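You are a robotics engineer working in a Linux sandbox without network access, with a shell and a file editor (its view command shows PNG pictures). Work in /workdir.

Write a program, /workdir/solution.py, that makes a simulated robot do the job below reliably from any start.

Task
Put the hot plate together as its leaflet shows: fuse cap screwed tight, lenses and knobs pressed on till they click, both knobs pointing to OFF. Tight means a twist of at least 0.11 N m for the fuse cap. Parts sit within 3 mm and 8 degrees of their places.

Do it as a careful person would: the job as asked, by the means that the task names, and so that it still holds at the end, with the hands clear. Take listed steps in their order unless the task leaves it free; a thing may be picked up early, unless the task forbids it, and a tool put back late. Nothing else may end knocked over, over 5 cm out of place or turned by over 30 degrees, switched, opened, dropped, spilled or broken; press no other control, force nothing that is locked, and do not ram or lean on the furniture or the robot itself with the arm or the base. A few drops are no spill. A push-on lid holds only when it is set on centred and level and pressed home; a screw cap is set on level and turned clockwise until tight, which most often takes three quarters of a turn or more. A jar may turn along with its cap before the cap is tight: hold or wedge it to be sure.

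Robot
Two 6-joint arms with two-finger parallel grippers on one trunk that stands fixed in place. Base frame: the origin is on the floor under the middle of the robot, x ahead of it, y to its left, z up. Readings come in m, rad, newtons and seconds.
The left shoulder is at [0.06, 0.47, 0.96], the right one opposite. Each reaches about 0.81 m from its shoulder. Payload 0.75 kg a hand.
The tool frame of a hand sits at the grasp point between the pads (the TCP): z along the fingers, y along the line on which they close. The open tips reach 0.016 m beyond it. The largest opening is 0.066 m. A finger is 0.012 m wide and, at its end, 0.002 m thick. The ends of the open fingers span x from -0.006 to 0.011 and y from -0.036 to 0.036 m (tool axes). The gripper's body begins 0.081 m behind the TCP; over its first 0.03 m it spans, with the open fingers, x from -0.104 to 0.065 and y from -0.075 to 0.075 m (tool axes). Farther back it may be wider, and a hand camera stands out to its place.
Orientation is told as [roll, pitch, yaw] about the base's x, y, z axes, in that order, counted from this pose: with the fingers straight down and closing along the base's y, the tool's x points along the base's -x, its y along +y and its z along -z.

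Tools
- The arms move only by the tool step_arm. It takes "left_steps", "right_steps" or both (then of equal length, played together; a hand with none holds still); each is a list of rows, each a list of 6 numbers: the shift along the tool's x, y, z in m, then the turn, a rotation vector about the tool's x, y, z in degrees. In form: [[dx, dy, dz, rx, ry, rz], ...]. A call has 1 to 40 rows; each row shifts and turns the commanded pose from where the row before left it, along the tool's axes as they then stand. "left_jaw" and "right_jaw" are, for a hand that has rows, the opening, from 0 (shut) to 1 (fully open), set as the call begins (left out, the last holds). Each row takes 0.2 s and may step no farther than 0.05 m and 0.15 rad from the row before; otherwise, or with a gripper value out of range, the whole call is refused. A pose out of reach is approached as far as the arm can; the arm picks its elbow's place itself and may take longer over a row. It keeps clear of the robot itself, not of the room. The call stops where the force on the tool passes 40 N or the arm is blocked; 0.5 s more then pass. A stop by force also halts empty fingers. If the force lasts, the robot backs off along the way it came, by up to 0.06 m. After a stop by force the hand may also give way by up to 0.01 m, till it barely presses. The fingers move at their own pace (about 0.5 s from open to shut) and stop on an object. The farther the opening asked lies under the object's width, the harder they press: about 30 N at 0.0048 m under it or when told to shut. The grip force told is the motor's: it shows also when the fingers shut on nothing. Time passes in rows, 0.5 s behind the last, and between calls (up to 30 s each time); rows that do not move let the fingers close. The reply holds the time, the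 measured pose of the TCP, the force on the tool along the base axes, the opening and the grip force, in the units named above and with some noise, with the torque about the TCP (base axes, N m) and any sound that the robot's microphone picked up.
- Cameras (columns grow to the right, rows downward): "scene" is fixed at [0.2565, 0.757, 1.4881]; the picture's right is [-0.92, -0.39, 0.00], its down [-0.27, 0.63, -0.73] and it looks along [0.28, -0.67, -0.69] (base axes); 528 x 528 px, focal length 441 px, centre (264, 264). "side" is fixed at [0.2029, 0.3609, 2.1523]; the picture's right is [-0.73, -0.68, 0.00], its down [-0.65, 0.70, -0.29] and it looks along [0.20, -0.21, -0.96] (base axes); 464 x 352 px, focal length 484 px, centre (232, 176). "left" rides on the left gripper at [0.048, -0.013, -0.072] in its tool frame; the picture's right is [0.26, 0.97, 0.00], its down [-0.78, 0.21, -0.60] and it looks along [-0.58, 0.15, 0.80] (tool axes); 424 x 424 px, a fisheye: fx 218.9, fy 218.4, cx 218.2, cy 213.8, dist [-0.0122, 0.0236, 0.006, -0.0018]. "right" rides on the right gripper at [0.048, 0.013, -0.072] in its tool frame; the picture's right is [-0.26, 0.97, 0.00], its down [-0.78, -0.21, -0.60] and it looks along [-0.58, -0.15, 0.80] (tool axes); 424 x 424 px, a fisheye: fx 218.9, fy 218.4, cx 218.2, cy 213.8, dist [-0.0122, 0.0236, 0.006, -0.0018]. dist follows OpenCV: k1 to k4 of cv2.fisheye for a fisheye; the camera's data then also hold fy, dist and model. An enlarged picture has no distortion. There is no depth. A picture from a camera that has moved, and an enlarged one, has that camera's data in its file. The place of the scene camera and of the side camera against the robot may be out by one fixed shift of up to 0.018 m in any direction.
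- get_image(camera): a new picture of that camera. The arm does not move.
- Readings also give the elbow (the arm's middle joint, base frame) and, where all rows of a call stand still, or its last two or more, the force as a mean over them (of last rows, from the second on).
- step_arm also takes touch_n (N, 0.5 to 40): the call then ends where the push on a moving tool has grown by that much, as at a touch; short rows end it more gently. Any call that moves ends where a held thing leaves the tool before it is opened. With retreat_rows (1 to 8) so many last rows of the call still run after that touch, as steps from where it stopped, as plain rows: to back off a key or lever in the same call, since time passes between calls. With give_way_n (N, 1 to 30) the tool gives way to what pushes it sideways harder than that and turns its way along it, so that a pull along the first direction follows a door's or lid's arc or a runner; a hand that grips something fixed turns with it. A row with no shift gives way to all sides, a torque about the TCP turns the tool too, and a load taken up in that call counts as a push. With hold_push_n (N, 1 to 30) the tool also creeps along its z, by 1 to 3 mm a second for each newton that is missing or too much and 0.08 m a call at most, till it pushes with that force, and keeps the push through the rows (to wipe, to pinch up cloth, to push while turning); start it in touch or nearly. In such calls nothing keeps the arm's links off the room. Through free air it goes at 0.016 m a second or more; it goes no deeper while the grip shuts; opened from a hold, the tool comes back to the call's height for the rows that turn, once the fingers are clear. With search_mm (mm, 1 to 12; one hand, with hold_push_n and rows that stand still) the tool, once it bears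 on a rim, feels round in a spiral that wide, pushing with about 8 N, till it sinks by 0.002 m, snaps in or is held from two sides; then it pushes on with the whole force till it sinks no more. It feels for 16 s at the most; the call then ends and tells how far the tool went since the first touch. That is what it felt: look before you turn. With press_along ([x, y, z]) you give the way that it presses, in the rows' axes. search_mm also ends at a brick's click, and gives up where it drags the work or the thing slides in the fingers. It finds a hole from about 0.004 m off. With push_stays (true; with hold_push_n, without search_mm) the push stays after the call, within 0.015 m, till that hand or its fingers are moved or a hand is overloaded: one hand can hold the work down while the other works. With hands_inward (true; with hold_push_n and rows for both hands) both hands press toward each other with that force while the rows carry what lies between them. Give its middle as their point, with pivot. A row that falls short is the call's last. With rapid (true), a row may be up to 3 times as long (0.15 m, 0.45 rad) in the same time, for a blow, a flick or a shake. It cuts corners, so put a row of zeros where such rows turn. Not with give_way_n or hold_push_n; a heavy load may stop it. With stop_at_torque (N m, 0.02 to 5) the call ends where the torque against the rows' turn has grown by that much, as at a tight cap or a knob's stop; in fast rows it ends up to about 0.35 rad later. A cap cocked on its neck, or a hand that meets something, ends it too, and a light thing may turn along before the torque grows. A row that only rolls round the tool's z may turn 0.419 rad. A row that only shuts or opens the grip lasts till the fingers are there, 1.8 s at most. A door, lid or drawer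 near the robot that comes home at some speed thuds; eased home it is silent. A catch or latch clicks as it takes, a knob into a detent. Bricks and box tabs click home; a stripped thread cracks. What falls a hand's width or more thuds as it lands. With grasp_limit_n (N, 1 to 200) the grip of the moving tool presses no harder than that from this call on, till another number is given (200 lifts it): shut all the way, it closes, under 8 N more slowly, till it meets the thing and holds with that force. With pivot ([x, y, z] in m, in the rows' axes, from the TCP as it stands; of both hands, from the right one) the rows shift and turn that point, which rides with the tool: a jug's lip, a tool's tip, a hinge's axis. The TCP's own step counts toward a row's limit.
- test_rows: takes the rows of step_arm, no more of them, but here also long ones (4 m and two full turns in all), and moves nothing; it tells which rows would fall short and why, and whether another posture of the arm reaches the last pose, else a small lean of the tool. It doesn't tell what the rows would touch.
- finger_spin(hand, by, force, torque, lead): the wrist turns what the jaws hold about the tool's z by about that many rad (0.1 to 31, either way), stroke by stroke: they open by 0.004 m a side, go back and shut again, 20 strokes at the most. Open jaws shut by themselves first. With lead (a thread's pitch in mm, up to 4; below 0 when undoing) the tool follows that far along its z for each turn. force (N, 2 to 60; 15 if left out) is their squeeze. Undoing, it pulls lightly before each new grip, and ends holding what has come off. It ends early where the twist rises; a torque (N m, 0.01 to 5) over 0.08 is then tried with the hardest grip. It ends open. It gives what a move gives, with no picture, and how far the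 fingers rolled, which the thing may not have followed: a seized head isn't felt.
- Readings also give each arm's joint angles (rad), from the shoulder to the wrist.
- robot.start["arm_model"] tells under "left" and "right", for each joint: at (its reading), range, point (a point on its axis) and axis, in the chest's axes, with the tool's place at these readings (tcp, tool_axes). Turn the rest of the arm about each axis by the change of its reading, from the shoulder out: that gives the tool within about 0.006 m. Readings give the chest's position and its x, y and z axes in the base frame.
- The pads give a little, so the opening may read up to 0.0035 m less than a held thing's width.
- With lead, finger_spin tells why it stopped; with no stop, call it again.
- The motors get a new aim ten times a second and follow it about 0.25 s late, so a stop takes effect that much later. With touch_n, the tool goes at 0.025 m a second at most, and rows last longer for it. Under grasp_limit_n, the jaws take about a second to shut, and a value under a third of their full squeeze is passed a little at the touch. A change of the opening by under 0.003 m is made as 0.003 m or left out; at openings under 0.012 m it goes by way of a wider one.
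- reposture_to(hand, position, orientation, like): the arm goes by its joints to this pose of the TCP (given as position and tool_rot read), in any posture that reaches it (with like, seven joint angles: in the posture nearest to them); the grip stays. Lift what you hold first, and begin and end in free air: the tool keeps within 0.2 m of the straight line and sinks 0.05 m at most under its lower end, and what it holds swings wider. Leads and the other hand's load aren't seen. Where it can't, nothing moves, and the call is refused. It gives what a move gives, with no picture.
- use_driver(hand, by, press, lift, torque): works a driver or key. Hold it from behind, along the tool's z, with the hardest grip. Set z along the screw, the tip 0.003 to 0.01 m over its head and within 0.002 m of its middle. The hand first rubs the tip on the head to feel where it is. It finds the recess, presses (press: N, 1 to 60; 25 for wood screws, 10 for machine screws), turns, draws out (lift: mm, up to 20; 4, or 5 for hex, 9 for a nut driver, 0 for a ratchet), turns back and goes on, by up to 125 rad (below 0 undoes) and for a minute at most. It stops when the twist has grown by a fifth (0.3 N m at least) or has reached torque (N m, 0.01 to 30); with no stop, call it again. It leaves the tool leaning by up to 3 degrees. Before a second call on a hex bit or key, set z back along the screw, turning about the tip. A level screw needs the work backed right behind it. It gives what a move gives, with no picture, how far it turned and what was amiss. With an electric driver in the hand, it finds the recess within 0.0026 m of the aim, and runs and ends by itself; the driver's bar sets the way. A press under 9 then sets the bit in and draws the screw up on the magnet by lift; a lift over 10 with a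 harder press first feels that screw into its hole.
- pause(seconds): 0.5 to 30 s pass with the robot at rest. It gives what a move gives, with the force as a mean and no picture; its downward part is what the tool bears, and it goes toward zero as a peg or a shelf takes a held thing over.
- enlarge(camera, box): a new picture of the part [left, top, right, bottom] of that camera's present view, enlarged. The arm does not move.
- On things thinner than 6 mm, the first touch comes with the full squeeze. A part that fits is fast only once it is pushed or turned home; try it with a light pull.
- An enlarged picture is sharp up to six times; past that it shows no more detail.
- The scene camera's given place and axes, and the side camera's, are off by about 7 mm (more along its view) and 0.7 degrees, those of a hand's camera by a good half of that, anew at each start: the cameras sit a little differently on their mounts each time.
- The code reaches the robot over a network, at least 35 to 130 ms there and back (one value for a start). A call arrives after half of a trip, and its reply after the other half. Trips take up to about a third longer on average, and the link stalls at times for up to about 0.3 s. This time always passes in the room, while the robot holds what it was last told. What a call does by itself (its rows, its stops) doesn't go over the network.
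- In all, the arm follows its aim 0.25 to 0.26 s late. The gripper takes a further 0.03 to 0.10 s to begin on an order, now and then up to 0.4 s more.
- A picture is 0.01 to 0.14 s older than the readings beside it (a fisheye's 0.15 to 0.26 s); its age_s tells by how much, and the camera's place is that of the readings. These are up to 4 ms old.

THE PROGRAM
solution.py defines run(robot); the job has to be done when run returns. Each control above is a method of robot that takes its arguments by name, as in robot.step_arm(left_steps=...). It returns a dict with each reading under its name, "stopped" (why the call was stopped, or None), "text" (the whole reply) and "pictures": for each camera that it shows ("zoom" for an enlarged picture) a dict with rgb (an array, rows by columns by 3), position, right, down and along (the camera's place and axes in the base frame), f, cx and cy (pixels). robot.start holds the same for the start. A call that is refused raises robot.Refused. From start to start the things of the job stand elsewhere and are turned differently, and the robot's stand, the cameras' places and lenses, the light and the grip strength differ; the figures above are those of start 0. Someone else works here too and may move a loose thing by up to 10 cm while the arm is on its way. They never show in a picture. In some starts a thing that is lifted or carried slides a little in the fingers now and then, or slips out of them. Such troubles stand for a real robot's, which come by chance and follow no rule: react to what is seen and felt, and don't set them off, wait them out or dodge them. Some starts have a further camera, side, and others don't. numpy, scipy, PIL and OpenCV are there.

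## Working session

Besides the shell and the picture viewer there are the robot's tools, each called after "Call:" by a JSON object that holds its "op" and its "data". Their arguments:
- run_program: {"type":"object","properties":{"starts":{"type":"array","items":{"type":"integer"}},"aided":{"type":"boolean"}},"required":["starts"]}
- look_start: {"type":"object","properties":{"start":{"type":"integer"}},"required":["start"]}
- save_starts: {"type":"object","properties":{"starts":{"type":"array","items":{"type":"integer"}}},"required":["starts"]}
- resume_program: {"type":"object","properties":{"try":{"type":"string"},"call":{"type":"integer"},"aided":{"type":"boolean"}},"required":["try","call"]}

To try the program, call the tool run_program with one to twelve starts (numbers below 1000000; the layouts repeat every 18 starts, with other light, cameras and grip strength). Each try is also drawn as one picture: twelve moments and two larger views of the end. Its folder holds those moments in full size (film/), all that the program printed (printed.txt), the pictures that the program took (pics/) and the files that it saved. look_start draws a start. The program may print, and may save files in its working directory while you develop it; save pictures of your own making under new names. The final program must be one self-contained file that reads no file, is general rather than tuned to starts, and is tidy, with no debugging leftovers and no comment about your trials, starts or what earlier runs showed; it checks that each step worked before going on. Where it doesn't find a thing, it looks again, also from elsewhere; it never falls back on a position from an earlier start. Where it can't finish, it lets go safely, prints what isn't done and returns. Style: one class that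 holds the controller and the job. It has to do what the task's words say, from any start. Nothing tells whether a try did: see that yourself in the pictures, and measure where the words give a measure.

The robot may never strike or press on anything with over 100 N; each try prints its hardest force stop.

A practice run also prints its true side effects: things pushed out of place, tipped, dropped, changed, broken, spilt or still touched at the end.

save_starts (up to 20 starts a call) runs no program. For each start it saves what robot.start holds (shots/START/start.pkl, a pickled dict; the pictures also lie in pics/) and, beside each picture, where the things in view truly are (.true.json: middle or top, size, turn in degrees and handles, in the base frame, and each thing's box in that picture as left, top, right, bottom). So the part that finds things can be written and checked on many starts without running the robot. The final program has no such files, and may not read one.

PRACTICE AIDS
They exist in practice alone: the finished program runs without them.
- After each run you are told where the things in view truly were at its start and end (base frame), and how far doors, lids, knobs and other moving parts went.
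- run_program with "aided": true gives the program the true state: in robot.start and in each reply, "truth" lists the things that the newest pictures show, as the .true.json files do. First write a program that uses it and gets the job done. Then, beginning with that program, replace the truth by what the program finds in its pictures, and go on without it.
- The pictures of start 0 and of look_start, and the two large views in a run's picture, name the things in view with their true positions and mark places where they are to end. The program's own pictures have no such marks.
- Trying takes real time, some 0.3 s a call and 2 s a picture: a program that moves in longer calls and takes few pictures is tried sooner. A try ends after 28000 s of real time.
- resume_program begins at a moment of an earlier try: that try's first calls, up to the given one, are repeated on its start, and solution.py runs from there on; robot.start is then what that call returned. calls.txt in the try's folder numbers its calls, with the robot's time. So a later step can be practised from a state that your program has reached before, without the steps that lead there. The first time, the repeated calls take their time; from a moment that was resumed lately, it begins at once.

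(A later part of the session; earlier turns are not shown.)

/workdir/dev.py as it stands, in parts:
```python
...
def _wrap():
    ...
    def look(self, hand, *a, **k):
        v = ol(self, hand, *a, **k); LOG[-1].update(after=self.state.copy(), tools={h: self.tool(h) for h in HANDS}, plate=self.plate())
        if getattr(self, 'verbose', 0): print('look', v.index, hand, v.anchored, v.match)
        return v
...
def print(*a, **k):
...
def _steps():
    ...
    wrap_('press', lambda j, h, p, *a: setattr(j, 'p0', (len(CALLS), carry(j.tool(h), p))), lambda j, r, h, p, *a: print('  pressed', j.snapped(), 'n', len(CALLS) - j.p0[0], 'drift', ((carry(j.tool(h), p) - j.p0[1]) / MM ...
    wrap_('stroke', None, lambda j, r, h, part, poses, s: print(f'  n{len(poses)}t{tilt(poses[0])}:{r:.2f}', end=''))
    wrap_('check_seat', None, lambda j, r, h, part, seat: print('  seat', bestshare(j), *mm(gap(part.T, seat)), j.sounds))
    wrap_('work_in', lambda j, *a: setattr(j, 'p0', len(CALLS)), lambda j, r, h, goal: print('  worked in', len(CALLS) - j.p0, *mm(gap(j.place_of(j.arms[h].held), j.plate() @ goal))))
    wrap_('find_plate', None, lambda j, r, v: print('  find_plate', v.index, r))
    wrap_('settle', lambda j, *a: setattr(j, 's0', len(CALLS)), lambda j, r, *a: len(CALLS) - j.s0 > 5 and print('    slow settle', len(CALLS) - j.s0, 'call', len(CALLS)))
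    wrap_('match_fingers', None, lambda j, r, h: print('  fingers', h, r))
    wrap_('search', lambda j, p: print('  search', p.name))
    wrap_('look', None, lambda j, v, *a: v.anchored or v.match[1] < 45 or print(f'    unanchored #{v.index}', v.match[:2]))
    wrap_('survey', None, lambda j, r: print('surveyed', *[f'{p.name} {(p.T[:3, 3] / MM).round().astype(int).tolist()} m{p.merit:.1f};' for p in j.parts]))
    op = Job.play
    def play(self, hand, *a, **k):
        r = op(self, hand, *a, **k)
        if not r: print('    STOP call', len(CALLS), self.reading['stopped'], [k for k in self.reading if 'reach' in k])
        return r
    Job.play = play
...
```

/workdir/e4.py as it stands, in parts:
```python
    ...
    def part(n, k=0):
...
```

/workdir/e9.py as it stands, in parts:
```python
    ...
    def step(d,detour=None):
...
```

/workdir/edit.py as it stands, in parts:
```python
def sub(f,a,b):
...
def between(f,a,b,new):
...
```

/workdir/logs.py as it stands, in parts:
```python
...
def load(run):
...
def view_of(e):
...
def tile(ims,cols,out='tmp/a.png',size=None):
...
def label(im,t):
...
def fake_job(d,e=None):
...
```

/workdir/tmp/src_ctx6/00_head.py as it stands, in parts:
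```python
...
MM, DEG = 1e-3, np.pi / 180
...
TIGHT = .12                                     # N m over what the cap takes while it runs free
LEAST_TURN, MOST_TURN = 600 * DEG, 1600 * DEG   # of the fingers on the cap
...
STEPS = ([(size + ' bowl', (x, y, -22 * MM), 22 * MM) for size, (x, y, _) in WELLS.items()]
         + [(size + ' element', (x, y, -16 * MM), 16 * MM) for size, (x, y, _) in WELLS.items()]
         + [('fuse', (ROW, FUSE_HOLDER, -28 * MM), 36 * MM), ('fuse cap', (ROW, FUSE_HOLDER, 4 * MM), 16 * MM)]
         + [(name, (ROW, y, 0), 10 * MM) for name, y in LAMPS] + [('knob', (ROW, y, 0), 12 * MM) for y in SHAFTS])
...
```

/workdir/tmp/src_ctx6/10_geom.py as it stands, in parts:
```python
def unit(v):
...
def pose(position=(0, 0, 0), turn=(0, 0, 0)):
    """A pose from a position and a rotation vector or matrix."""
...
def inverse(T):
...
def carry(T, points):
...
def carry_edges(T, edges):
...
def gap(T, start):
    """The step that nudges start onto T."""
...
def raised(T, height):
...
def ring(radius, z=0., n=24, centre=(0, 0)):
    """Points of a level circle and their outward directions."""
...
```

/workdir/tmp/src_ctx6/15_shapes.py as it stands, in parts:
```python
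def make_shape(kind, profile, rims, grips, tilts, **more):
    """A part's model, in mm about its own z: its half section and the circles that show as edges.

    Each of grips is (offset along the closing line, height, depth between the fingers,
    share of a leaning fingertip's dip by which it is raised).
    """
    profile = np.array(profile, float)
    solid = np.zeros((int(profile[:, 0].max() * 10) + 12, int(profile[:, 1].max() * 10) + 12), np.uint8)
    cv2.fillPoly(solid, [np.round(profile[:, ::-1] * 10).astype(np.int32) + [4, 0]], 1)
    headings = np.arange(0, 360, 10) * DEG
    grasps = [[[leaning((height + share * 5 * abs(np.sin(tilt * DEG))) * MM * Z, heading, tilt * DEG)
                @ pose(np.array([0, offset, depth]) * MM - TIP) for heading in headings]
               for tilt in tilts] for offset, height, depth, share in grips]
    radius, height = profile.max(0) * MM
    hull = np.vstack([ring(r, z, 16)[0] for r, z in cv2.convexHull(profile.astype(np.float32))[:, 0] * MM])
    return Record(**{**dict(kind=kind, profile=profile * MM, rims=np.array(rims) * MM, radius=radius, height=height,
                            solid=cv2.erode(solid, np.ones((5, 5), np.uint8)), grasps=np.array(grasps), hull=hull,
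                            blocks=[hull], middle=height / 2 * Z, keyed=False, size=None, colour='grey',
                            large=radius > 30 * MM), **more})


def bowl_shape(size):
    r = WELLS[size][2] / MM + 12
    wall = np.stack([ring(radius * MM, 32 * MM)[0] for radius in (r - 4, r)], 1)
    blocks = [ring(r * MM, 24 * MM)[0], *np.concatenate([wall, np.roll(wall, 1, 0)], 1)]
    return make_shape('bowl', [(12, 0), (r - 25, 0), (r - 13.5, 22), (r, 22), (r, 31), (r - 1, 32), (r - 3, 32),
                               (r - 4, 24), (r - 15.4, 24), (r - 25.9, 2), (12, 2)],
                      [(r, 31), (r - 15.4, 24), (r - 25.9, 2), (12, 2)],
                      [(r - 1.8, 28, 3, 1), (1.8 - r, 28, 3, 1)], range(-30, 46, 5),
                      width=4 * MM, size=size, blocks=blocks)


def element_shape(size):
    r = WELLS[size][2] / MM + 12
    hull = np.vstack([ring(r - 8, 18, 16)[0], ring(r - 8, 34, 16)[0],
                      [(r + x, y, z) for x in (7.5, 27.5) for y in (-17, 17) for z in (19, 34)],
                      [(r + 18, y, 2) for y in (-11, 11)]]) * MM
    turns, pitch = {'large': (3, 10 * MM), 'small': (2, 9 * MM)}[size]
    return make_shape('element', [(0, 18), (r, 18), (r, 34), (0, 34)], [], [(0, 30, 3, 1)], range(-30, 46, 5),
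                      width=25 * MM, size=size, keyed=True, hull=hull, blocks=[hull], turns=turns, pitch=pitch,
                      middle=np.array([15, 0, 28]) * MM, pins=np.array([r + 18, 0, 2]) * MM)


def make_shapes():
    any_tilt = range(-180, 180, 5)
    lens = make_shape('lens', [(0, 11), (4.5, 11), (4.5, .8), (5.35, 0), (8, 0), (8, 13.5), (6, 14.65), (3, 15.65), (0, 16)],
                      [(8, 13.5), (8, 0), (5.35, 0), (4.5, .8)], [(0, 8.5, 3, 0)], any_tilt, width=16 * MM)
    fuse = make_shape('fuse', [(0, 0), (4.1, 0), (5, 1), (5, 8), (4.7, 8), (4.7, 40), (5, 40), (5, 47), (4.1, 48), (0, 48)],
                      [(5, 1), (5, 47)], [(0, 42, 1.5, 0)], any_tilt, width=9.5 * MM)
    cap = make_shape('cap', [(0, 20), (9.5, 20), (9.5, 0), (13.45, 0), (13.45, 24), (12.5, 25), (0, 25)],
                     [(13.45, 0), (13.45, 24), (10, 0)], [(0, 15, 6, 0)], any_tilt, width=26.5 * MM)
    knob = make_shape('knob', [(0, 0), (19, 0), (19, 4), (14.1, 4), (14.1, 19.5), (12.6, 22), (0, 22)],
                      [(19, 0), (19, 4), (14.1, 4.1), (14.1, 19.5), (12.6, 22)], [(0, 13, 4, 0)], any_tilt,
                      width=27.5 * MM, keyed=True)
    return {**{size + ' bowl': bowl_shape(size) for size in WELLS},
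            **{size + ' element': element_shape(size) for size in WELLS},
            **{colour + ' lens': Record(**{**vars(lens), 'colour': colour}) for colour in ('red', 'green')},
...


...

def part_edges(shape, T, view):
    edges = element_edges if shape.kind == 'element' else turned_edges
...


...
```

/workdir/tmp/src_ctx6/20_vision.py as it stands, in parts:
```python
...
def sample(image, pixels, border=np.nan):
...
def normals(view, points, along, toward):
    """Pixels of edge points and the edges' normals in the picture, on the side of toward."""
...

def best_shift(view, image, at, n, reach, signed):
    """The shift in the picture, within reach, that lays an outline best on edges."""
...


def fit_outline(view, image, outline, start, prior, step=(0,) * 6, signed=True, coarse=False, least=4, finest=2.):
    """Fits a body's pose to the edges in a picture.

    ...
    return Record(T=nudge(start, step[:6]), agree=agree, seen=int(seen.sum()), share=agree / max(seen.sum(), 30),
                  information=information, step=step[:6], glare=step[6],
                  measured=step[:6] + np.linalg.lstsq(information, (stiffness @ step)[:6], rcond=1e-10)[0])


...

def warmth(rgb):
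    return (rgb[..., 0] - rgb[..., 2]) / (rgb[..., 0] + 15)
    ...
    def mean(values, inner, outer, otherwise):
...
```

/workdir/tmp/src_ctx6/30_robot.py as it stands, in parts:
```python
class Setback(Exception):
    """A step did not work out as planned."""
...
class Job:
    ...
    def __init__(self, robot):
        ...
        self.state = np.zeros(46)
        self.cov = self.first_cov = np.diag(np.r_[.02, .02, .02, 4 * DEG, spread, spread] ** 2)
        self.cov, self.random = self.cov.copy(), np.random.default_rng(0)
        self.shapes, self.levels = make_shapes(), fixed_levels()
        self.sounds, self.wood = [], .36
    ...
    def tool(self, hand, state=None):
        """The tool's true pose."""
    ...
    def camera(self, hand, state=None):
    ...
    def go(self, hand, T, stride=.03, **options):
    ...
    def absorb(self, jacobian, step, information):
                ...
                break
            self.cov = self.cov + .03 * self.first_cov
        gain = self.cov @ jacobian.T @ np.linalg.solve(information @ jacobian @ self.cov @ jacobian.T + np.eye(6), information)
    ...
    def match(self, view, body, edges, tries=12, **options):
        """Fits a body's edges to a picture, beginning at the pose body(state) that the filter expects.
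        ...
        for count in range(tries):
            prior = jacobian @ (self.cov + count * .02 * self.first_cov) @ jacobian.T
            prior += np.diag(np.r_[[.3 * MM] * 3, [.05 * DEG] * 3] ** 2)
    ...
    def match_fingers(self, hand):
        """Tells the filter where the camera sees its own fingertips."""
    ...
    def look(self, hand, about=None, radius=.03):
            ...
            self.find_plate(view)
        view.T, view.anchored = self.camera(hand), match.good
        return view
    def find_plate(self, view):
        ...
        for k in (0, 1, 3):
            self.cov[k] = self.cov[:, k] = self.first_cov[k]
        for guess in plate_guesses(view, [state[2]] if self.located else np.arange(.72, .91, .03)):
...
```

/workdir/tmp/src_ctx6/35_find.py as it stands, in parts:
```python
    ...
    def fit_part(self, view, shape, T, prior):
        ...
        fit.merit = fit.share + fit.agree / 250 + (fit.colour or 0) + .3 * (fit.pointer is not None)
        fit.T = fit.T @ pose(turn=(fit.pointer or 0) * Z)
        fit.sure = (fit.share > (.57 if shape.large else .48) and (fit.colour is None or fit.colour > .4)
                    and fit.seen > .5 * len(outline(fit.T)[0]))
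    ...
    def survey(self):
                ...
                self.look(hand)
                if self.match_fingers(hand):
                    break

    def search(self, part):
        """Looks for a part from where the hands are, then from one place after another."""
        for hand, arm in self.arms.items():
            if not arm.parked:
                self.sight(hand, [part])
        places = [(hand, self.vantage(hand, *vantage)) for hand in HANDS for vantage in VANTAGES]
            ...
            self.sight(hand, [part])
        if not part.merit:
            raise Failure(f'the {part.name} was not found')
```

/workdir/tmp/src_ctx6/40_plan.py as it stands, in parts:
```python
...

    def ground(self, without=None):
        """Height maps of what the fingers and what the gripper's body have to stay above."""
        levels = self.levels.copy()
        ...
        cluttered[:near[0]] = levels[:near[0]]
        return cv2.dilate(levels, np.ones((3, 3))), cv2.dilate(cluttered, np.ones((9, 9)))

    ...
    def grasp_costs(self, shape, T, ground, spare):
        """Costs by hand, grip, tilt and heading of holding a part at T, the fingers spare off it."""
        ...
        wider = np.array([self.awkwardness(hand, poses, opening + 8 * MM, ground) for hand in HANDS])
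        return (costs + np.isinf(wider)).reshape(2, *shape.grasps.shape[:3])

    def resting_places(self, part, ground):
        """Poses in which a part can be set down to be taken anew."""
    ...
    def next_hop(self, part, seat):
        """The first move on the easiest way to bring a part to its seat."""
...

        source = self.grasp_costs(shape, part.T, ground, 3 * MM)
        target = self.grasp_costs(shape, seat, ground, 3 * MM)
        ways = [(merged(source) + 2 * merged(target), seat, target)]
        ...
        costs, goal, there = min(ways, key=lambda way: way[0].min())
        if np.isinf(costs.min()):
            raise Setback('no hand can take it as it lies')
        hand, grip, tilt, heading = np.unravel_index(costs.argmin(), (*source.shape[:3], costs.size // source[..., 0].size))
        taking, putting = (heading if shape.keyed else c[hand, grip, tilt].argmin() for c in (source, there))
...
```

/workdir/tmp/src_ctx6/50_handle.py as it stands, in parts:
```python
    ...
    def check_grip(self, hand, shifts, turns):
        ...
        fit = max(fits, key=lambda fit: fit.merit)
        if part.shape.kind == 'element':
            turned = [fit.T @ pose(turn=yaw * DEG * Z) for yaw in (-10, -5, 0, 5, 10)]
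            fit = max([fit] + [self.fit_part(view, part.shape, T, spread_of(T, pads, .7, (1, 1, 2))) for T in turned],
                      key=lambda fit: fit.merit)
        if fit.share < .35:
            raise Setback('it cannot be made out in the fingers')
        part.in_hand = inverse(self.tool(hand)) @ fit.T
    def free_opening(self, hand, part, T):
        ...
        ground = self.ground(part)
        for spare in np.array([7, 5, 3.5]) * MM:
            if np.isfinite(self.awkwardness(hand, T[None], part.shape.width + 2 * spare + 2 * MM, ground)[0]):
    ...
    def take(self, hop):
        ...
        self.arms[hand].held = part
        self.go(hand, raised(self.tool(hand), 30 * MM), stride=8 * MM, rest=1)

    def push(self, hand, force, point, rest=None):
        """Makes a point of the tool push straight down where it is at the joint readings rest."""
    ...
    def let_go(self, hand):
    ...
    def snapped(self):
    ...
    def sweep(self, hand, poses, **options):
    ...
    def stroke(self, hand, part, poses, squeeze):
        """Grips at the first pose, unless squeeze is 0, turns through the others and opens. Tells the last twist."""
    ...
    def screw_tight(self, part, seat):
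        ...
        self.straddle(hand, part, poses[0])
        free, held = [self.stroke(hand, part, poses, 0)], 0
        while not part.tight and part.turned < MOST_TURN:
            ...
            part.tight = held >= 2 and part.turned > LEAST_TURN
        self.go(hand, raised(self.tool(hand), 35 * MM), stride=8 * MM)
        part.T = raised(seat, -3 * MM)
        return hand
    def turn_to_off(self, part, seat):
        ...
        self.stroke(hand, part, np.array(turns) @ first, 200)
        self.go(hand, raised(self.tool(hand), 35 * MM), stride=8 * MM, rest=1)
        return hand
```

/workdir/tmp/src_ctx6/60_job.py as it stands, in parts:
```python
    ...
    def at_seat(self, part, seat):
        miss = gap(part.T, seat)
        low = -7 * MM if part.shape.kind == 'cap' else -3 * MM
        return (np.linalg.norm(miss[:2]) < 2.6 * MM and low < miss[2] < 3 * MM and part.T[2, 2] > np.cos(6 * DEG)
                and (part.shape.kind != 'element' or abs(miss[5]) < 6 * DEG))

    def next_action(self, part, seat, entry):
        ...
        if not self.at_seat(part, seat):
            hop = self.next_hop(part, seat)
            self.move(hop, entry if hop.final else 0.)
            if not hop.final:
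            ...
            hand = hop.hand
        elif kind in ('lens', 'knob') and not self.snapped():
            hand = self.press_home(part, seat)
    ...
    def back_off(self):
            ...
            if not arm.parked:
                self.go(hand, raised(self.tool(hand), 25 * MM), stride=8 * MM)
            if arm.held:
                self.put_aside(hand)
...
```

View /workdir/tmp/a.png

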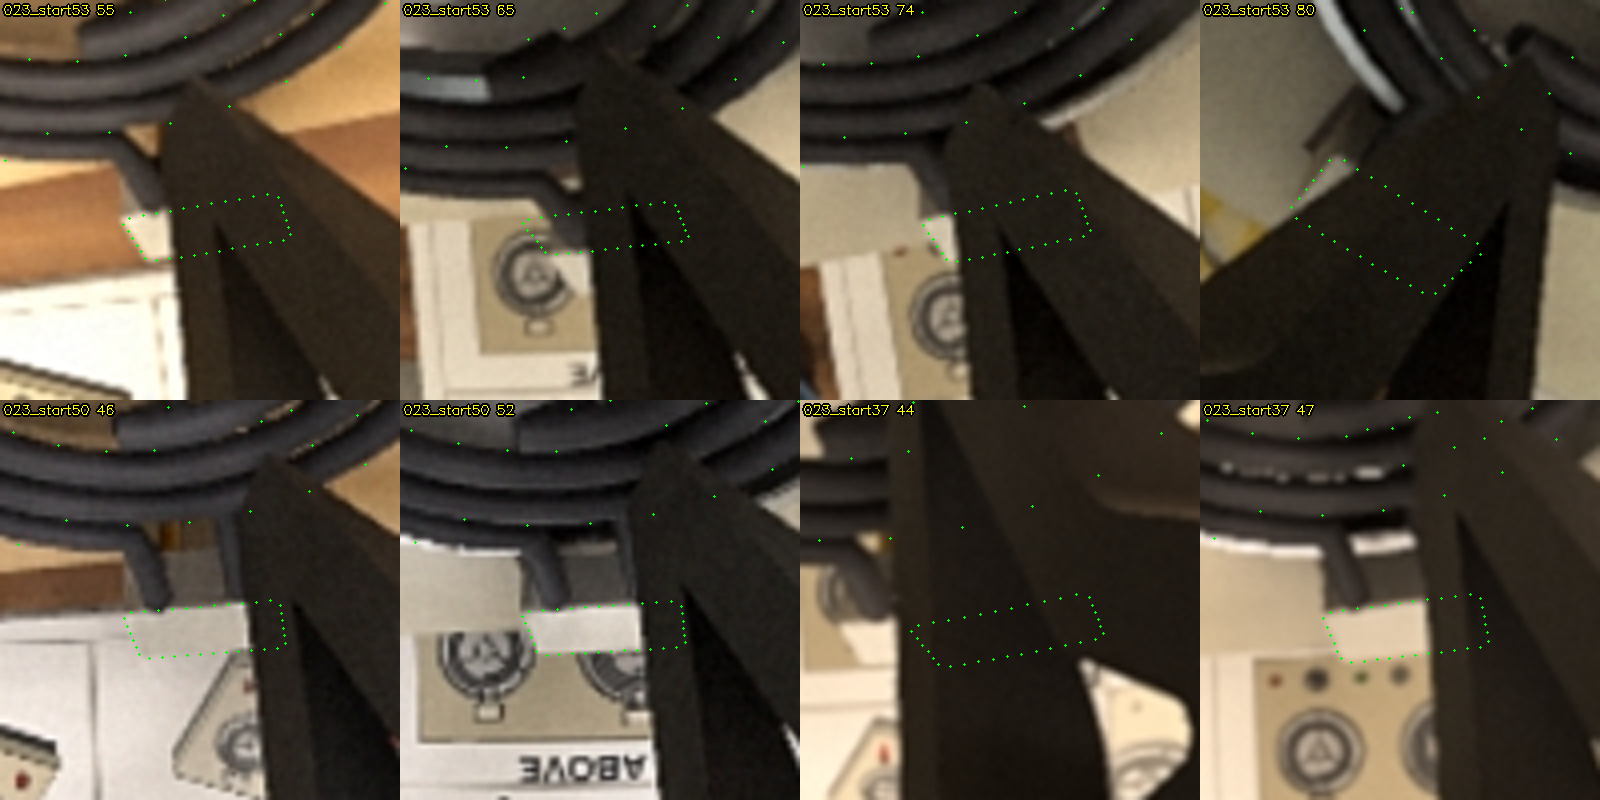

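```bash
cd /workdir; cat > t20.py <<'E'
from logs import *
SH=make_shapes()
def element_marks(shape, eye):
    """edges that tell the turn"""
    pieces=[]; R=shape.radius
    def line(a,b,out,n):
        t=np.linspace(0,1,n)[:,None]; a,b=np.array(a),np.array(b)
        pieces.append((a+t*(b-a), unit(b-a)+0*t, out+0*t))
    for spoke in -ring(1,0,3)[1]:
        across=np.cross(Z,spoke)*np.sign(np.cross(Z,spoke)@eye)
        for off in (26*MM*Z-MM*across,26*MM*Z+MM*across,18*MM*Z+MM*across):
            line(15*MM*spoke+off,(R-7*MM)*spoke+off,across,int((R-22*MM)/(1.5*MM)))
    for y in (-1,1):
        line((R+8.5*MM,y*16.9*MM,33.8*MM),(R+26.5*MM,y*16.9*MM,33.8*MM),Y,6)
        if eye[0]<R: line((R+7.6*MM,y*16.9*MM,20*MM),(R+7.6*MM,y*16.9*MM,33*MM),Y,6)
        c=np.array([R,y*LY,30.7*MM]); side=unit(np.cross(X,eye-c))
        for s in (-1,1): line(c-2*MM*X+s*3.45*MM*side,c+6*MM*X+s*3.45*MM*side,side,5)
    p,a,o=(np.vstack(c) for c in zip(*pieces))
    sight=unit(eye-p); cross=p+sight*((30.7*MM-p[:,2])/sight[:,2])[:,None]
    ang=np.arctan2(cross[:,1],cross[:,0])%(2*np.pi)+2*np.pi*np.arange(shape.turns)[:,None]
    out=unit(cross*[1,1,0]); slope=sight[:,2]/np.hypot(sight[:,2],np.sum(sight*out,1))
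    r=np.hypot(cross[:,0],cross[:,1])
    seen=(abs(r-34.1*MM-shape.pitch*ang/(2*np.pi)).min(0)*slope>4.2*MM)&(r>15*MM)|(p[:,2]>27*MM)
    return p[seen],a[seen],o[seen]
LY=9.5*MM
def scan(v,shape,T,yaws):
    down,right=np.gradient(v.rgb*np.where(v.hidden>0,np.nan,1)[...,None],axis=(0,1))
    edges=element_marks(shape,carry(inverse(T),v.T[:3,3])); sc=[]
    for y in yaws:
        at,n=normals(v,*carry_edges(T@pose(turn=y*Z),edges))
        gx,gy=(sample(g.astype(np.float32),at) for g in (right,down))
        rise=np.linalg.norm(n[:,:1]*gx+n[:,1:]*gy,axis=1)-np.linalg.norm(n[:,:1]*gy-n[:,1:]*gx,axis=1)
        sc.append(np.nansum(rise/(abs(rise)+12)))
    return np.array(sc)
if __name__=='__main__':
    yaws=np.arange(-14,14.1,.5)*DEG; ims=[]
    for run in sys.argv[1:]:
        d=load(run); print(run)
        for k,e in enumerate(d['log']):
            fs=[f for f in e.get('fits',[]) if 'element' in f['name']]
            if 'element' not in e['tag'] or not fs: continue
            v=view_of(e); 
            if 'after' in e: j=fake_job(d,e); j.state=e['after']; v.T=j.camera(e['hand'])
            f=fs[0]; sh=SH[f['name']]; sc=scan(v,sh,f['T'],yaws); b=sc.argmax(); T=f['T']@pose(turn=yaws[b]*Z)
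            second=max([sc[i] for i in range(1,len(sc)-1) if sc[i]>=sc[i-1] and sc[i]>=sc[i+1] and abs(i-b)>3],default=0)
            inh=inverse(f['tool'])@T; P=inverse(f['plate'])@T
            print(k,f['name'][0],'held' if f['held'] else '    ',f'd{yaws[b]/DEG:5.1f} sc{sc[b]:.0f}/{second:.0f} yaw {np.arctan2(P[1,0],P[0,0])/DEG:.1f} inhand {np.arctan2(inh[1,0],-inh[0,0])/DEG:.1f}')
E
python3 t20.py 023_start53 023_start50 023_start37 022_start20
```

```text
023_start53
55 l      d  0.0 sc82/40 yaw 0.0 inhand 41.9
56 l      d  0.0 sc73/37 yaw 0.1 inhand 41.8
57 l held d -1.0 sc16/13 yaw 0.8 inhand 42.2
58 l held d  4.0 sc27/18 yaw 3.7 inhand 43.5
59 l held d  4.0 sc40/11 yaw 5.2 inhand 43.7
60 l held d  4.0 sc38/11 yaw 5.8 inhand 44.9
61 l held d 14.0 sc32/9 yaw 11.7 inhand 44.5
62 l held d  9.5 sc38/8 yaw 10.8 inhand 46.4
63 l held d 10.0 sc39/9 yaw 9.6 inhand 46.5
64 l held d 13.5 sc36/7 yaw 13.4 inhand 45.8
65 l      d  0.5 sc33/27 yaw 0.9 inhand 38.8
66 l      d -0.5 sc86/23 yaw 7.1 inhand 45.0
67 l      d  0.0 sc89/16 yaw 7.5 inhand 51.4
68 l      d -0.5 sc85/28 yaw 7.4 inhand 51.8
69 l held d -0.5 sc53/21 yaw -1.5 inhand 50.7
70 l held d  5.5 sc48/32 yaw 5.3 inhand 51.0
71 l held d  0.0 sc51/20 yaw 2.7 inhand 48.9
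72 l held d  0.0 sc50/37 yaw 0.9 inhand 46.4
73 l held d -1.0 sc47/9 yaw 0.3 inhand 43.2
74 l      d  0.0 sc85/40 yaw 0.1 inhand 43.7
75 s      d  0.5 sc81/37 yaw -153.0 inhand -60.0
76 s      d  0.5 sc75/28 yaw -152.9 inhand -59.6
77 s held d  0.5 sc69/25 yaw 0.7 inhand -59.3
78 s held d  0.5 sc37/4 yaw 0.1 inhand -59.5
79 s held d  1.0 sc56/20 yaw 0.9 inhand -59.3
80 s      d  0.0 sc73/31 yaw 1.0 inhand -59.7
023_start50
46 l      d  0.0 sc74/36 yaw -0.0 inhand 31.8
47 l      d  0.0 sc72/40 yaw 0.2 inhand 31.7
48 l held d  0.0 sc48/24 yaw 0.1 inhand 31.5
49 l held d  0.5 sc33/18 yaw 0.1 inhand 31.6
50 l held d  0.0 sc42/13 yaw 1.8 inhand 32.3
51 l held d  0.0 sc41/9 yaw -0.5 inhand 31.5
52 l      d  0.0 sc86/-9 yaw -0.8 inhand 31.6
53 s      d  0.0 sc68/30 yaw -87.3 inhand -42.4
54 s      d  0.0 sc70/40 yaw -87.2 inhand -41.5
55 s held d  0.0 sc40/3 yaw -1.8 inhand -44.4
56 s held d  0.5 sc42/13 yaw 0.5 inhand -44.2
57 s held d  0.0 sc34/33 yaw -1.7 inhand -45.4
58 s held d -1.0 sc23/20 yaw -0.8 inhand -45.6
59 s      d -0.5 sc64/42 yaw 0.3 inhand -45.6
023_start37
42 l      d  0.0 sc80/-1 yaw 0.0 inhand 30.0
43 l      d  0.0 sc76/36 yaw 0.1 inhand 30.5
44 l held d  0.0 sc43/13 yaw -0.9 inhand 30.2
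45 l held d  0.0 sc37/8 yaw 0.6 inhand 30.4
46 l held d  0.0 sc43/19 yaw 0.2 inhand 30.3
47 l      d  0.0 sc92/20 yaw 0.2 inhand 30.2
48 s      d  0.5 sc79/36 yaw -92.0 inhand -51.0
49 s      d  0.5 sc63/31 yaw -92.3 inhand -50.8
50 s held d  0.0 sc49/14 yaw -2.9 inhand -53.5
51 s held d  0.5 sc55/18 yaw 0.2 inhand -53.3
52 s held d  0.5 sc59/20 yaw -0.2 inhand -53.9
53 s      d  0.0 sc92/35 yaw 0.0 inhand -53.8
022_start20
60 l      d -1.0 sc67/31 yaw 0.2 inhand 45.6
61 l      d -0.5 sc65/45 yaw 0.3 inhand 44.7
62 l held d  3.5 sc37/26 yaw 2.6 inhand 50.4
63 l held d  2.5 sc34/27 yaw 3.2 inhand 50.5
64 l      d -0.5 sc69/27 yaw 0.9 inhand 48.9
65 l      d -1.0 sc93/44 yaw 2.7 inhand 47.7
66 l      d -1.0 sc82/44 yaw 2.9 inhand 47.1
67 l held d  0.5 sc30/25 yaw 2.3 inhand 49.3
68 l held d  1.0 sc31/28 yaw 0.9 inhand 49.8
69 l      d -2.0 sc58/28 yaw -2.0 inhand 48.8
70 l      d  0.0 sc94/25 yaw -0.1 inhand 47.5
71 l      d -0.5 sc78/55 yaw 0.1 inhand 48.3
72 l      d  0.0 sc64/48 yaw 1.2 inhand 49.3
74 l      d  0.5 sc89/8 yaw 0.1 inhand 26.1
75 s      d  0.0 sc81/55 yaw -0.0 inhand -32.6
76 s      d -0.5 sc86/40 yaw -0.5 inhand -33.2
77 s held d  0.0 sc57/16 yaw 0.3 inhand -32.7
78 s held d  0.0 sc48/11 yaw -0.3 inhand -32.7
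79 s      d  0.5 sc88/45 yaw 0.7 inhand -32.2
```

```bash
cd /workdir; cat > p1.py <<'E'
from edit import *
between('src/20_vision.py','def best_shift','def fit_outline','''def edge_strength(view, image, blur, where, n, signed):
    """How clearly, from -1 to 1, an edge runs across n at each of a grid of pixels; nan where hidden."""
    image = cv2.GaussianBlur(image, (0, 0), blur).reshape(*image.shape[:2], -1)
    down, right = np.gradient(image * 5 * blur * np.where(view.hidden > 0, np.nan, 1)[..., None], axis=(0, 1))
    right, down = (sample(g.astype(np.float32), where).reshape(*where.shape[:2], -1) for g in (right, down))
    nx, ny = n[..., :1], n[..., 1:]
    across, along = nx * right + ny * down, np.linalg.norm(nx * down - ny * right, axis=-1)
    rise = (across[..., 0] if signed else np.linalg.norm(across, axis=-1)) - along
    return rise / (abs(rise) + 25)


def best_shift(view, image, at, n, reach, signed):
    """The shift in the picture, within reach, that lays an outline best on edges."""
    blur = max(1., reach / 20)
    steps = np.arange(-int(reach / blur), int(reach / blur) + 1) * blur
    shifts = np.stack(np.meshgrid(steps, steps), -1).reshape(-1, 2)
    strength = edge_strength(view, image, blur, at[:, None] + shifts, n[:, None], signed)
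    merit = np.nan_to_num(np.maximum(strength, 0), nan=.15).mean(0)
    return shifts[np.argmax(merit * (1 - .25 * np.sum(shifts ** 2, 1) / reach ** 2))]


''')
sub('src/20_vision.py','def warmth(rgb):','''def element_angle(view, shape, T):
    """The small angle about an element's axis by which its spokes, leads and plug are off T."""
    marks, angles = element_marks(shape, carry(inverse(T), view.T[:3, 3])), np.arange(-14, 14.1, .25)
    turned = [carry_edges(T @ pose(turn=angle * DEG * Z), marks) for angle in angles]
    at, n = (column.reshape(len(angles), -1, 2) for column in normals(view, *map(np.vstack, zip(*turned))))
    merit = np.nansum(edge_strength(view, view.rgb, .5, at, n, False), 1)
    return angles[np.argmax(merit - .05 * angles ** 2)] * DEG


def warmth(rgb):''')
sub('src/15_shapes.py','def part_edges(','''def element_marks(shape, eye):
    """The straight edges of a heating element's spokes, leads and plug that are seen from eye."""
    r, eye, lines = shape.radius / MM, eye / MM, []
    for spoke in -ring(1, 0, 3)[1]:
        across = np.cross(Z, spoke) * np.sign(np.cross(Z, spoke) @ eye)
        lines += [(15 * spoke + offset, spoke, r - 22) for offset in (26 * Z - across, 26 * Z + across, 18 * Z + across)]
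    for side in (-1, 1):
        lead = np.array([r - 2, 9.5 * side, 30.7])
        lines += [(lead + k * unit(np.cross(X, eye - lead)), X, 8) for k in (-3.45, 3.45)]
        lines += [(np.array([r + 12, 16.9 * side, 33.8]), X, 10), (np.array([r + 7.6, 16.9 * side, 24]), Z, 9)]
    points, along = np.swapaxes([(start + t * way, way) for start, way, length in lines
                                 for t in np.arange(0, length, 1.5)], 0, 1)
    sight = unit(eye - points)
    crossing = (points + sight * (30.7 - points[:, 2:]) / sight[:, 2:]) * [1, 1, 0]
    rounds = np.arctan2(crossing[:, 1], crossing[:, 0]) / (2 * np.pi) % 1 + np.arange(shape.turns)[:, None]
    apart = abs(np.linalg.norm(crossing, axis=1) - 34.1 - shape.pitch / MM * rounds).min(0)
    apart *= sight[:, 2] / np.hypot(sight[:, 2], np.sum(sight * unit(crossing), 1))
    seen = (apart > 4.2) & (np.linalg.norm(crossing, axis=1) > 15) | (points[:, 0] > r - 3)
    return points[seen] * MM, along[seen], np.cross(along, sight)[seen]


def part_edges(''')
sub('src/35_find.py','''        fit.T = fit.T @ pose(turn=(fit.pointer or 0) * Z)
''','''        angle = element_angle(view, shape, fit.T) if shape.kind == 'element' and fit.share > .45 else fit.pointer
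        fit.T = fit.T @ pose(turn=(angle or 0) * Z)
''')
between('src/50_handle.py',"        if part.shape.kind == 'element':\n            turned","        if fit.share < .35:\n            raise Setback('it cannot be made","")
E
python3 p1.py; ./build.sh full.py; cat > t21.py <<'E'
from logs import *
SH=make_shapes()
for run in sys.argv[1:]:
    d=load(run); print(run); out=[]
    for k,e in enumerate(d['log']):
        fs=[f for f in e.get('fits',[]) if 'element' in f['name']]
        if 'element' not in e['tag'] or not fs: continue
        v=view_of(e)
        if 'after' in e: j=fake_job(d,e); j.state=e['after']; v.T=j.camera(e['hand'])
        f=fs[0]; a=element_angle(v,SH[f['name']],f['T']); inh=inverse(f['tool'])@f['T']@pose(turn=a*Z)
        out.append(f'{k}:{np.arctan2(inh[1,0],-inh[0,0])/DEG:.1f}')
    print(*out)
E
python3 t21.py 023_start53 023_start50 022_start20; ./o.sh 023_start53 "red lens t" | head -12; grep surveyed runs/023_start53/out.txt
```

```text
023_start53
55:41.9 56:41.8 57:42.0 58:43.5 59:43.7 60:45.1 61:44.5 62:46.2 63:46.2 64:46.1 65:38.8 66:45.2 67:51.7 68:51.8 69:50.9 70:51.0 71:48.6 72:46.1 73:43.5 74:43.5 75:-60.0 76:-59.6 77:-59.5 78:-59.3 79:-59.3 80:-59.7
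023_start50
46:31.8 47:31.7 48:31.7 49:31.6 50:32.3 51:31.5 52:31.4 53:-42.2 54:-41.5 55:-44.2 56:-44.2 57:-44.9 58:-45.4 59:-45.3
022_start20
60:45.3 61:45.0 62:50.1 63:50.5 64:49.1 65:47.5 66:47.1 67:49.3 68:49.8 69:49.8 70:47.8 71:48.6 72:49.0 74:26.1 75:-33.4 76:-33.2 77:-32.7 78:-33.0 79:-32.2
===== red lens t 663 call 315
 hop left cost 0.0 final tilt 0 > 0
 best #112 red lens True s0.97 m2.46 [-212. 65. -60.] tilt 0 -1.7 3.8 0.3
 taken #113 s0.92 14.4 31.0
 grip #115 s0.67 0.4 -0.8 0.1 0.1 -0.0 0.1
 grip #117 s0.80 -0.2 -0.2 0.1 0.3 -0.1 0.0
 lowered -0.2 -0.5 1.4 F 9.6
 pressed True n 3 drift [-0.2 0.6 -1.1] F 15.3 ['snap']
 unanchored #118 (67, 106)
 seat #119 s0.95 -0.3 0.5 0.1 0.1 0.1 19.8 ['snap']
 TRUE red lens [-99.8 160. 8. ] foot 0.0 top 16.0 yaw -83.0 tilt 0
===== green lens t 702 call 341
surveyed large bowl [-131, 316, -60] m2.4; small bowl [-131, -315, -60] m2.6; large element [30, 315, -60] m1.7; small element [54, -323, -60] m1.4; fuse [-183, 17, -60] m1.2; fuse cap [-207, -142, -59] m2.2; red lens [-216, 28, -64] m2.2; green lens [-213, -9, -60] m2.3; red lens [-210, 61, -60] m2.3; knob [-181, 194, -59] m2.9; knob [-199, -200, -60] m3.0;
```

```bash
cd /workdir; cat > t22.py <<'E'
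from logs import *
import time
d=load('023_start53'); e=d['log'][-1]; j=fake_job(d,e)
for p in j.parts: print(p.name,(p.T[:3,3]*1e3).round(1),p.T[:3,2].round(2),p.done)
part=[p for p in j.parts if p.name=='red lens' and not p.done][0]
g=j.ground(part); seat=pose(STEPS[8][1])
src=j.grasp_costs(part.shape,part.T,g,3*MM); tg=j.grasp_costs(part.shape,seat,g,3*MM)
print('src',np.isfinite(src).sum(),'tg',np.isfinite(tg).sum())
tilts=np.arange(-180,180,5)
for h in (0,1): print(h,[int(t) for t in tilts[np.isfinite(src[h,0]).any(-1)]],[int(t) for t in tilts[np.isfinite(tg[h,0]).any(-1)]])
print(len(j.resting_places(part,g)))
ims=[]
for k,e in enumerate(d['log']):
    for f in e.get('fits',[]):
        if f['name']=='red lens' and np.linalg.norm((inverse(f['plate'])@f['T'])[:3,3]-part.T[:3,3])<.015: 
            print(k,e.get('note')); im=view_of(e).raw['rgb'].copy()
            for pts,col in e.get('marks',[]):
                for u in pts: cv2.circle(im,tuple(np.round(u*16).astype(int)),14,col,-1,cv2.LINE_AA,shift=4)
            ims.append(label(im,k)); break
tile(ims[:4],4,size=400)
E
python3 t22.py
```

```text
large bowl [ 13.5  94.6 -21.7] [0. 0. 1.] True
small bowl [  11.7 -102.9  -20.7] [0. 0. 1.] True
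large element [ 11.6  96.9 -15.7] [-0.  0.  1.] True
small element [  12.2 -106.4  -15.7] [-0.  0.  1.] True
fuse [-100.1   22.4  -28.3] [-0.01 -0.    1.  ] True
fuse cap [-100.3   22.5    0.8] [-0.05  0.02  1.  ] True
red lens [-215.5   27.6  -64. ] [-1.   -0.03  0.  ] False
green lens [-99.2 -35.8   0.3] [ 0.01 -0.01  1.  ] False
red lens [-100.3  160.5    0.1] [ 0. -0.  1.] True
knob [-181.3  194.2  -58.7] [0.   0.01 1.  ] False
knob [-199.3 -199.6  -59.8] [0.   0.01 1.  ] False
src 0 tg 650
0 [] []
1 [] [-60, -55, -50, -45, -40, -35, -30, -25, -20, -15, -10, -5, 0, 5, 10, 15, 20, 25, 30, 35, 40, 45, 50, 55, 60]
182
8 red lens 0.71
```

View /workdir/tmp/a.png

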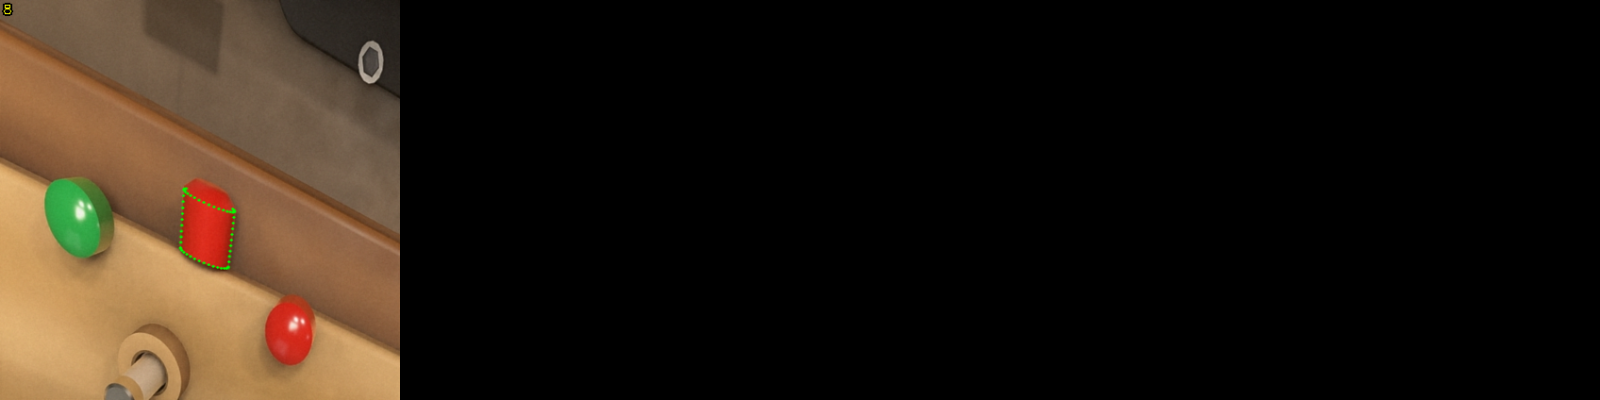

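```bash
cd /workdir; cat > p2.py <<'E'
from edit import *
# A: only the plate may shift once the arms are learnt
sub('src/30_robot.py','''        self.cov = self.first_cov = np.diag(np.r_[.02, .02, .02, 4 * DEG, spread, spread] ** 2)
        self.cov, self.random = self.cov.copy(), np.random.default_rng(0)
''','''        self.cov = np.diag(np.r_[.02, .02, .02, 4 * DEG, spread, spread] ** 2)
        self.doubt = self.cov.copy()  # what may be called into question when a picture surprises
        self.random = np.random.default_rng(0)
''')
sub('src/30_robot.py','.03 * self.first_cov','.03 * self.doubt')
sub('src/30_robot.py','.02 * self.first_cov','.02 * self.doubt')
sub('src/30_robot.py','= self.first_cov[k]','= self.doubt[k]')
sub('src/35_find.py','''                if self.match_fingers(hand):
                    break
''','''                if self.match_fingers(hand):
                    break
        # From here on only the hot plate may slide, and the arms' local errors may be greater than thought.
        self.doubt[2, 2] = 0
        for arm in self.arms.values():
            self.doubt[arm.offsets] = self.doubt[arm.sag] = self.doubt[arm.seat] = 0
            self.doubt[arm.local] *= 16
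''')
sub('src/30_robot.py','view.T, view.anchored = self.camera(hand), match.good','view.T = self.camera(hand)')
sub('dev.py',"v.anchored or v.match[1] < 45","v.match[0] > .65 * v.match[1] or v.match[1] < 45")
sub('dev.py',"v.index, hand, v.anchored, v.match","v.index, hand, v.match")
sub('src/20_vision.py','step=step[:6], glare=step[6],','step=step[:6],')
# B: trust the click
sub('src/60_job.py','''        miss = gap(part.T, seat)
        low = -7 * MM if part.shape.kind == 'cap' else -3 * MM
        return (np.linalg.norm(miss[:2]) < 2.6 * MM and low < miss[2] < 3 * MM and part.T[2, 2] > np.cos(6 * DEG)
''','''        miss = gap(part.T, seat)
        return (np.linalg.norm(miss[:2]) < 2.6 * MM and -8 * MM < miss[2] < 3 * MM and part.T[2, 2] > np.cos(6 * DEG)
''')
sub('src/60_job.py','''        if not part.merit:
            self.search(part)
        if not self.at_seat(part, seat):
''','''        fast = part.tight or kind in ('lens', 'knob') and self.snapped()
        if not part.merit:
            self.search(part)
        if not (self.at_seat(part, seat) or fast and np.linalg.norm(gap(part.T, seat)[:3]) < 12 * MM):
''')
sub('src/60_job.py','''            hop = self.next_hop(part, seat)
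''','''            self.sounds, part.turned, part.tight = [], 0., False
            hop = self.next_hop(part, seat)
''')
sub('src/60_job.py',"elif kind in ('lens', 'knob') and not self.snapped():","elif kind in ('lens', 'knob') and not fast:")
# C: never pull on what is fast
sub('src/50_handle.py','''        self.go(hand, raised(self.tool(hand), 30 * MM), stride=8 * MM, rest=1)

    def push''','''        self.lift(hand, 30 * MM)

    def lift(self, hand, height):
        """Raises a hand. It lets go of what does not come along."""
        if not self.go(hand, raised(self.tool(hand), height), stride=8 * MM, rest=1) and self.arms[hand].held:
            self.let_go(hand)
            raise Setback('it is stuck')

    def push''')
sub('src/60_job.py','''                self.go(hand, raised(self.tool(hand), 25 * MM), stride=8 * MM)
''','''                if arm.held and self.snapped():
                    self.let_go(hand)
                self.lift(hand, 25 * MM)
''')
sub('src/50_handle.py','''        self.go(hand, raised(self.tool(hand), 35 * MM), stride=8 * MM)
        part.T = raised(seat, -3 * MM)''','''        self.lift(hand, 35 * MM)
        part.T = raised(seat, -3 * MM)''')
sub('src/50_handle.py','''        self.go(hand, raised(self.tool(hand), 35 * MM), stride=8 * MM, rest=1)
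''','''        self.lift(hand, 35 * MM)
''')
# D: squeeze as hard as the twist needs
between('src/50_handle.py','        free, held = [self.stroke','        self.lift(hand, 35 * MM)\n        part.T = raised(seat, -3','''        free, held, squeeze = [self.stroke(hand, part, poses, 0)], 0, 22.
        while not part.tight and part.turned < MOST_TURN:
            self.sweep(hand, poses[-2::-1])
            twist = self.stroke(hand, part, poses, squeeze)
            part.turned += 10 * DEG * (len(poses) - 1)
            excess = twist - np.median(free)
            held = held + 1 if excess > TIGHT else 0
            free += [] if held else [twist]
            part.tight = held >= (2 if excess > 1.6 * TIGHT else 3) and part.turned > LEAST_TURN
            if held or part.turned > 1.7 * LEAST_TURN:
                squeeze = min(squeeze * np.clip(2 * TIGHT / max(excess, .01), 1, 1.3), 60)
''')
# E: a second grip, and less room where there is no other way
sub('src/15_shapes.py','''    Each of grips is (offset along the closing line, height, depth between the fingers,
    share of a leaning fingertip's dip by which it is raised).''','''    Each of grips is (offset along the closing line, height, depth between the fingers,
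    share of a leaning fingertip's dip by which it is raised, cost).''')
sub('src/15_shapes.py','for offset, height, depth, share in grips]','for offset, height, depth, share, _ in grips]')
sub('src/15_shapes.py',"large=radius > 30 * MM)","large=radius > 30 * MM, unease=np.array(grips)[:, 4, None, None])")
sub('src/15_shapes.py','[(r - 1.8, 28, 3, 1), (1.8 - r, 28, 3, 1)]','[(r - 1.8, 28, 3, 1, 0), (1.8 - r, 28, 3, 1, 0)]')
sub('src/15_shapes.py','[(0, 30, 3, 1)]','[(0, 30, 3, 1, 0)]')
sub('src/15_shapes.py','[(0, 8.5, 3, 0)], any_tilt, width','[(0, 8.5, 3, 0, 0), (0, 11, 2, 0, .4)],\n                      any_tilt, width')
sub('src/15_shapes.py','[(0, 42, 1.5, 0)]','[(0, 42, 1.5, 0, 0)]')
sub('src/15_shapes.py','[(0, 15, 6, 0)]','[(0, 15, 6, 0, 0)]')
sub('src/15_shapes.py','[(0, 13, 4, 0)]','[(0, 13, 4, 0, 0)]')
sub('src/40_plan.py','return (costs + np.isinf(wider)).reshape(2, *shape.grasps.shape[:3])','return (costs + np.isinf(wider)).reshape(2, *shape.grasps.shape[:3]) + shape.unease')
sub('src/40_plan.py','def ground(self, without=None):','def ground(self, without=None, margin=1):')
sub('src/40_plan.py','''"""Height maps of what the fingers and what the gripper's body have to stay above."""''','''"""Height maps, grown by margin cells, of what the fingers and the gripper's body have to stay above."""''')
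sub('src/40_plan.py','cv2.dilate(levels, np.ones((3, 3))), cv2.dilate(cluttered, np.ones((9, 9)))','cv2.dilate(levels, np.ones((1 + 2 * margin,) * 2)), cv2.dilate(cluttered, np.ones((5 + 4 * margin,) * 2))')
sub('src/40_plan.py','''        source = self.grasp_costs(shape, part.T, ground, 3 * MM)
''','''        source = np.minimum(self.grasp_costs(shape, part.T, ground, 3 * MM),
                            self.grasp_costs(shape, part.T, self.ground(part, 0), 1.5 * MM) + 8)
''')
sub('src/40_plan.py','''        if np.isinf(costs.min()):
            raise Setback('no hand can take''','''        if np.isinf(costs.min()):
            part.merit, part.hint = 0., True
            raise Setback('no hand can take''')
sub('src/50_handle.py','for spare in np.array([7, 5, 3.5]) * MM:','for spare in np.array([7, 5, 3.5, 2.5]) * MM:')
E
python3 p2.py; sed -i 's/self.first_cov/self.doubt/' *.py; ./build.sh full.py; cat > t22.py <<'E'
from logs import *
import time
d=load('023_start53'); e=d['log'][-1]; j=fake_job(d,e)
part=[p for p in j.parts if p.name=='red lens' and not p.done][0]
seat=pose(STEPS[8][1]); tilt=lambda T: round(np.arccos(min(1,-T[2,2]))/DEG)
def plan(part,seat):
  for k in range(4):
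    t=time.time(); h=j.next_hop(part,seat)
    print(h.hand,round(h.cost,1),h.final,(h.goal[:3,3]*1e3).round(),h.goal[:3,2].round(1),tilt(part.T@h.grasp),tilt(h.goal@h.grasp),(part.T@h.grasp)[:3,2].round(2),(h.goal@h.grasp)[:3,2].round(2),round(time.time()-t,1))
    part.T=h.goal
    if h.final: break
plan(part,seat)
part.T=pose([-.237,-.121,-.056],np.pi*X); plan(part,seat)
E
python3 t22.py
```

```text
right 7.3 True [-100. -168.    0.] [ 0. -0.  1.] 60 30 [ 0.86  0.04 -0.5 ] [-0.43 -0.25 -0.87] 4.5
right 15.6 False [-184. -233.  -52.] [ 0.5 -0.9 -0. ] 55 35 [ 0.63 -0.53 -0.57] [ 0.29 -0.5  -0.82] 4.1
right 6.5 True [-100. -168.    0.] [0. 0. 1.] 50 40 [-0.38  0.66 -0.64] [-0.41  0.49 -0.77] 0.1
```

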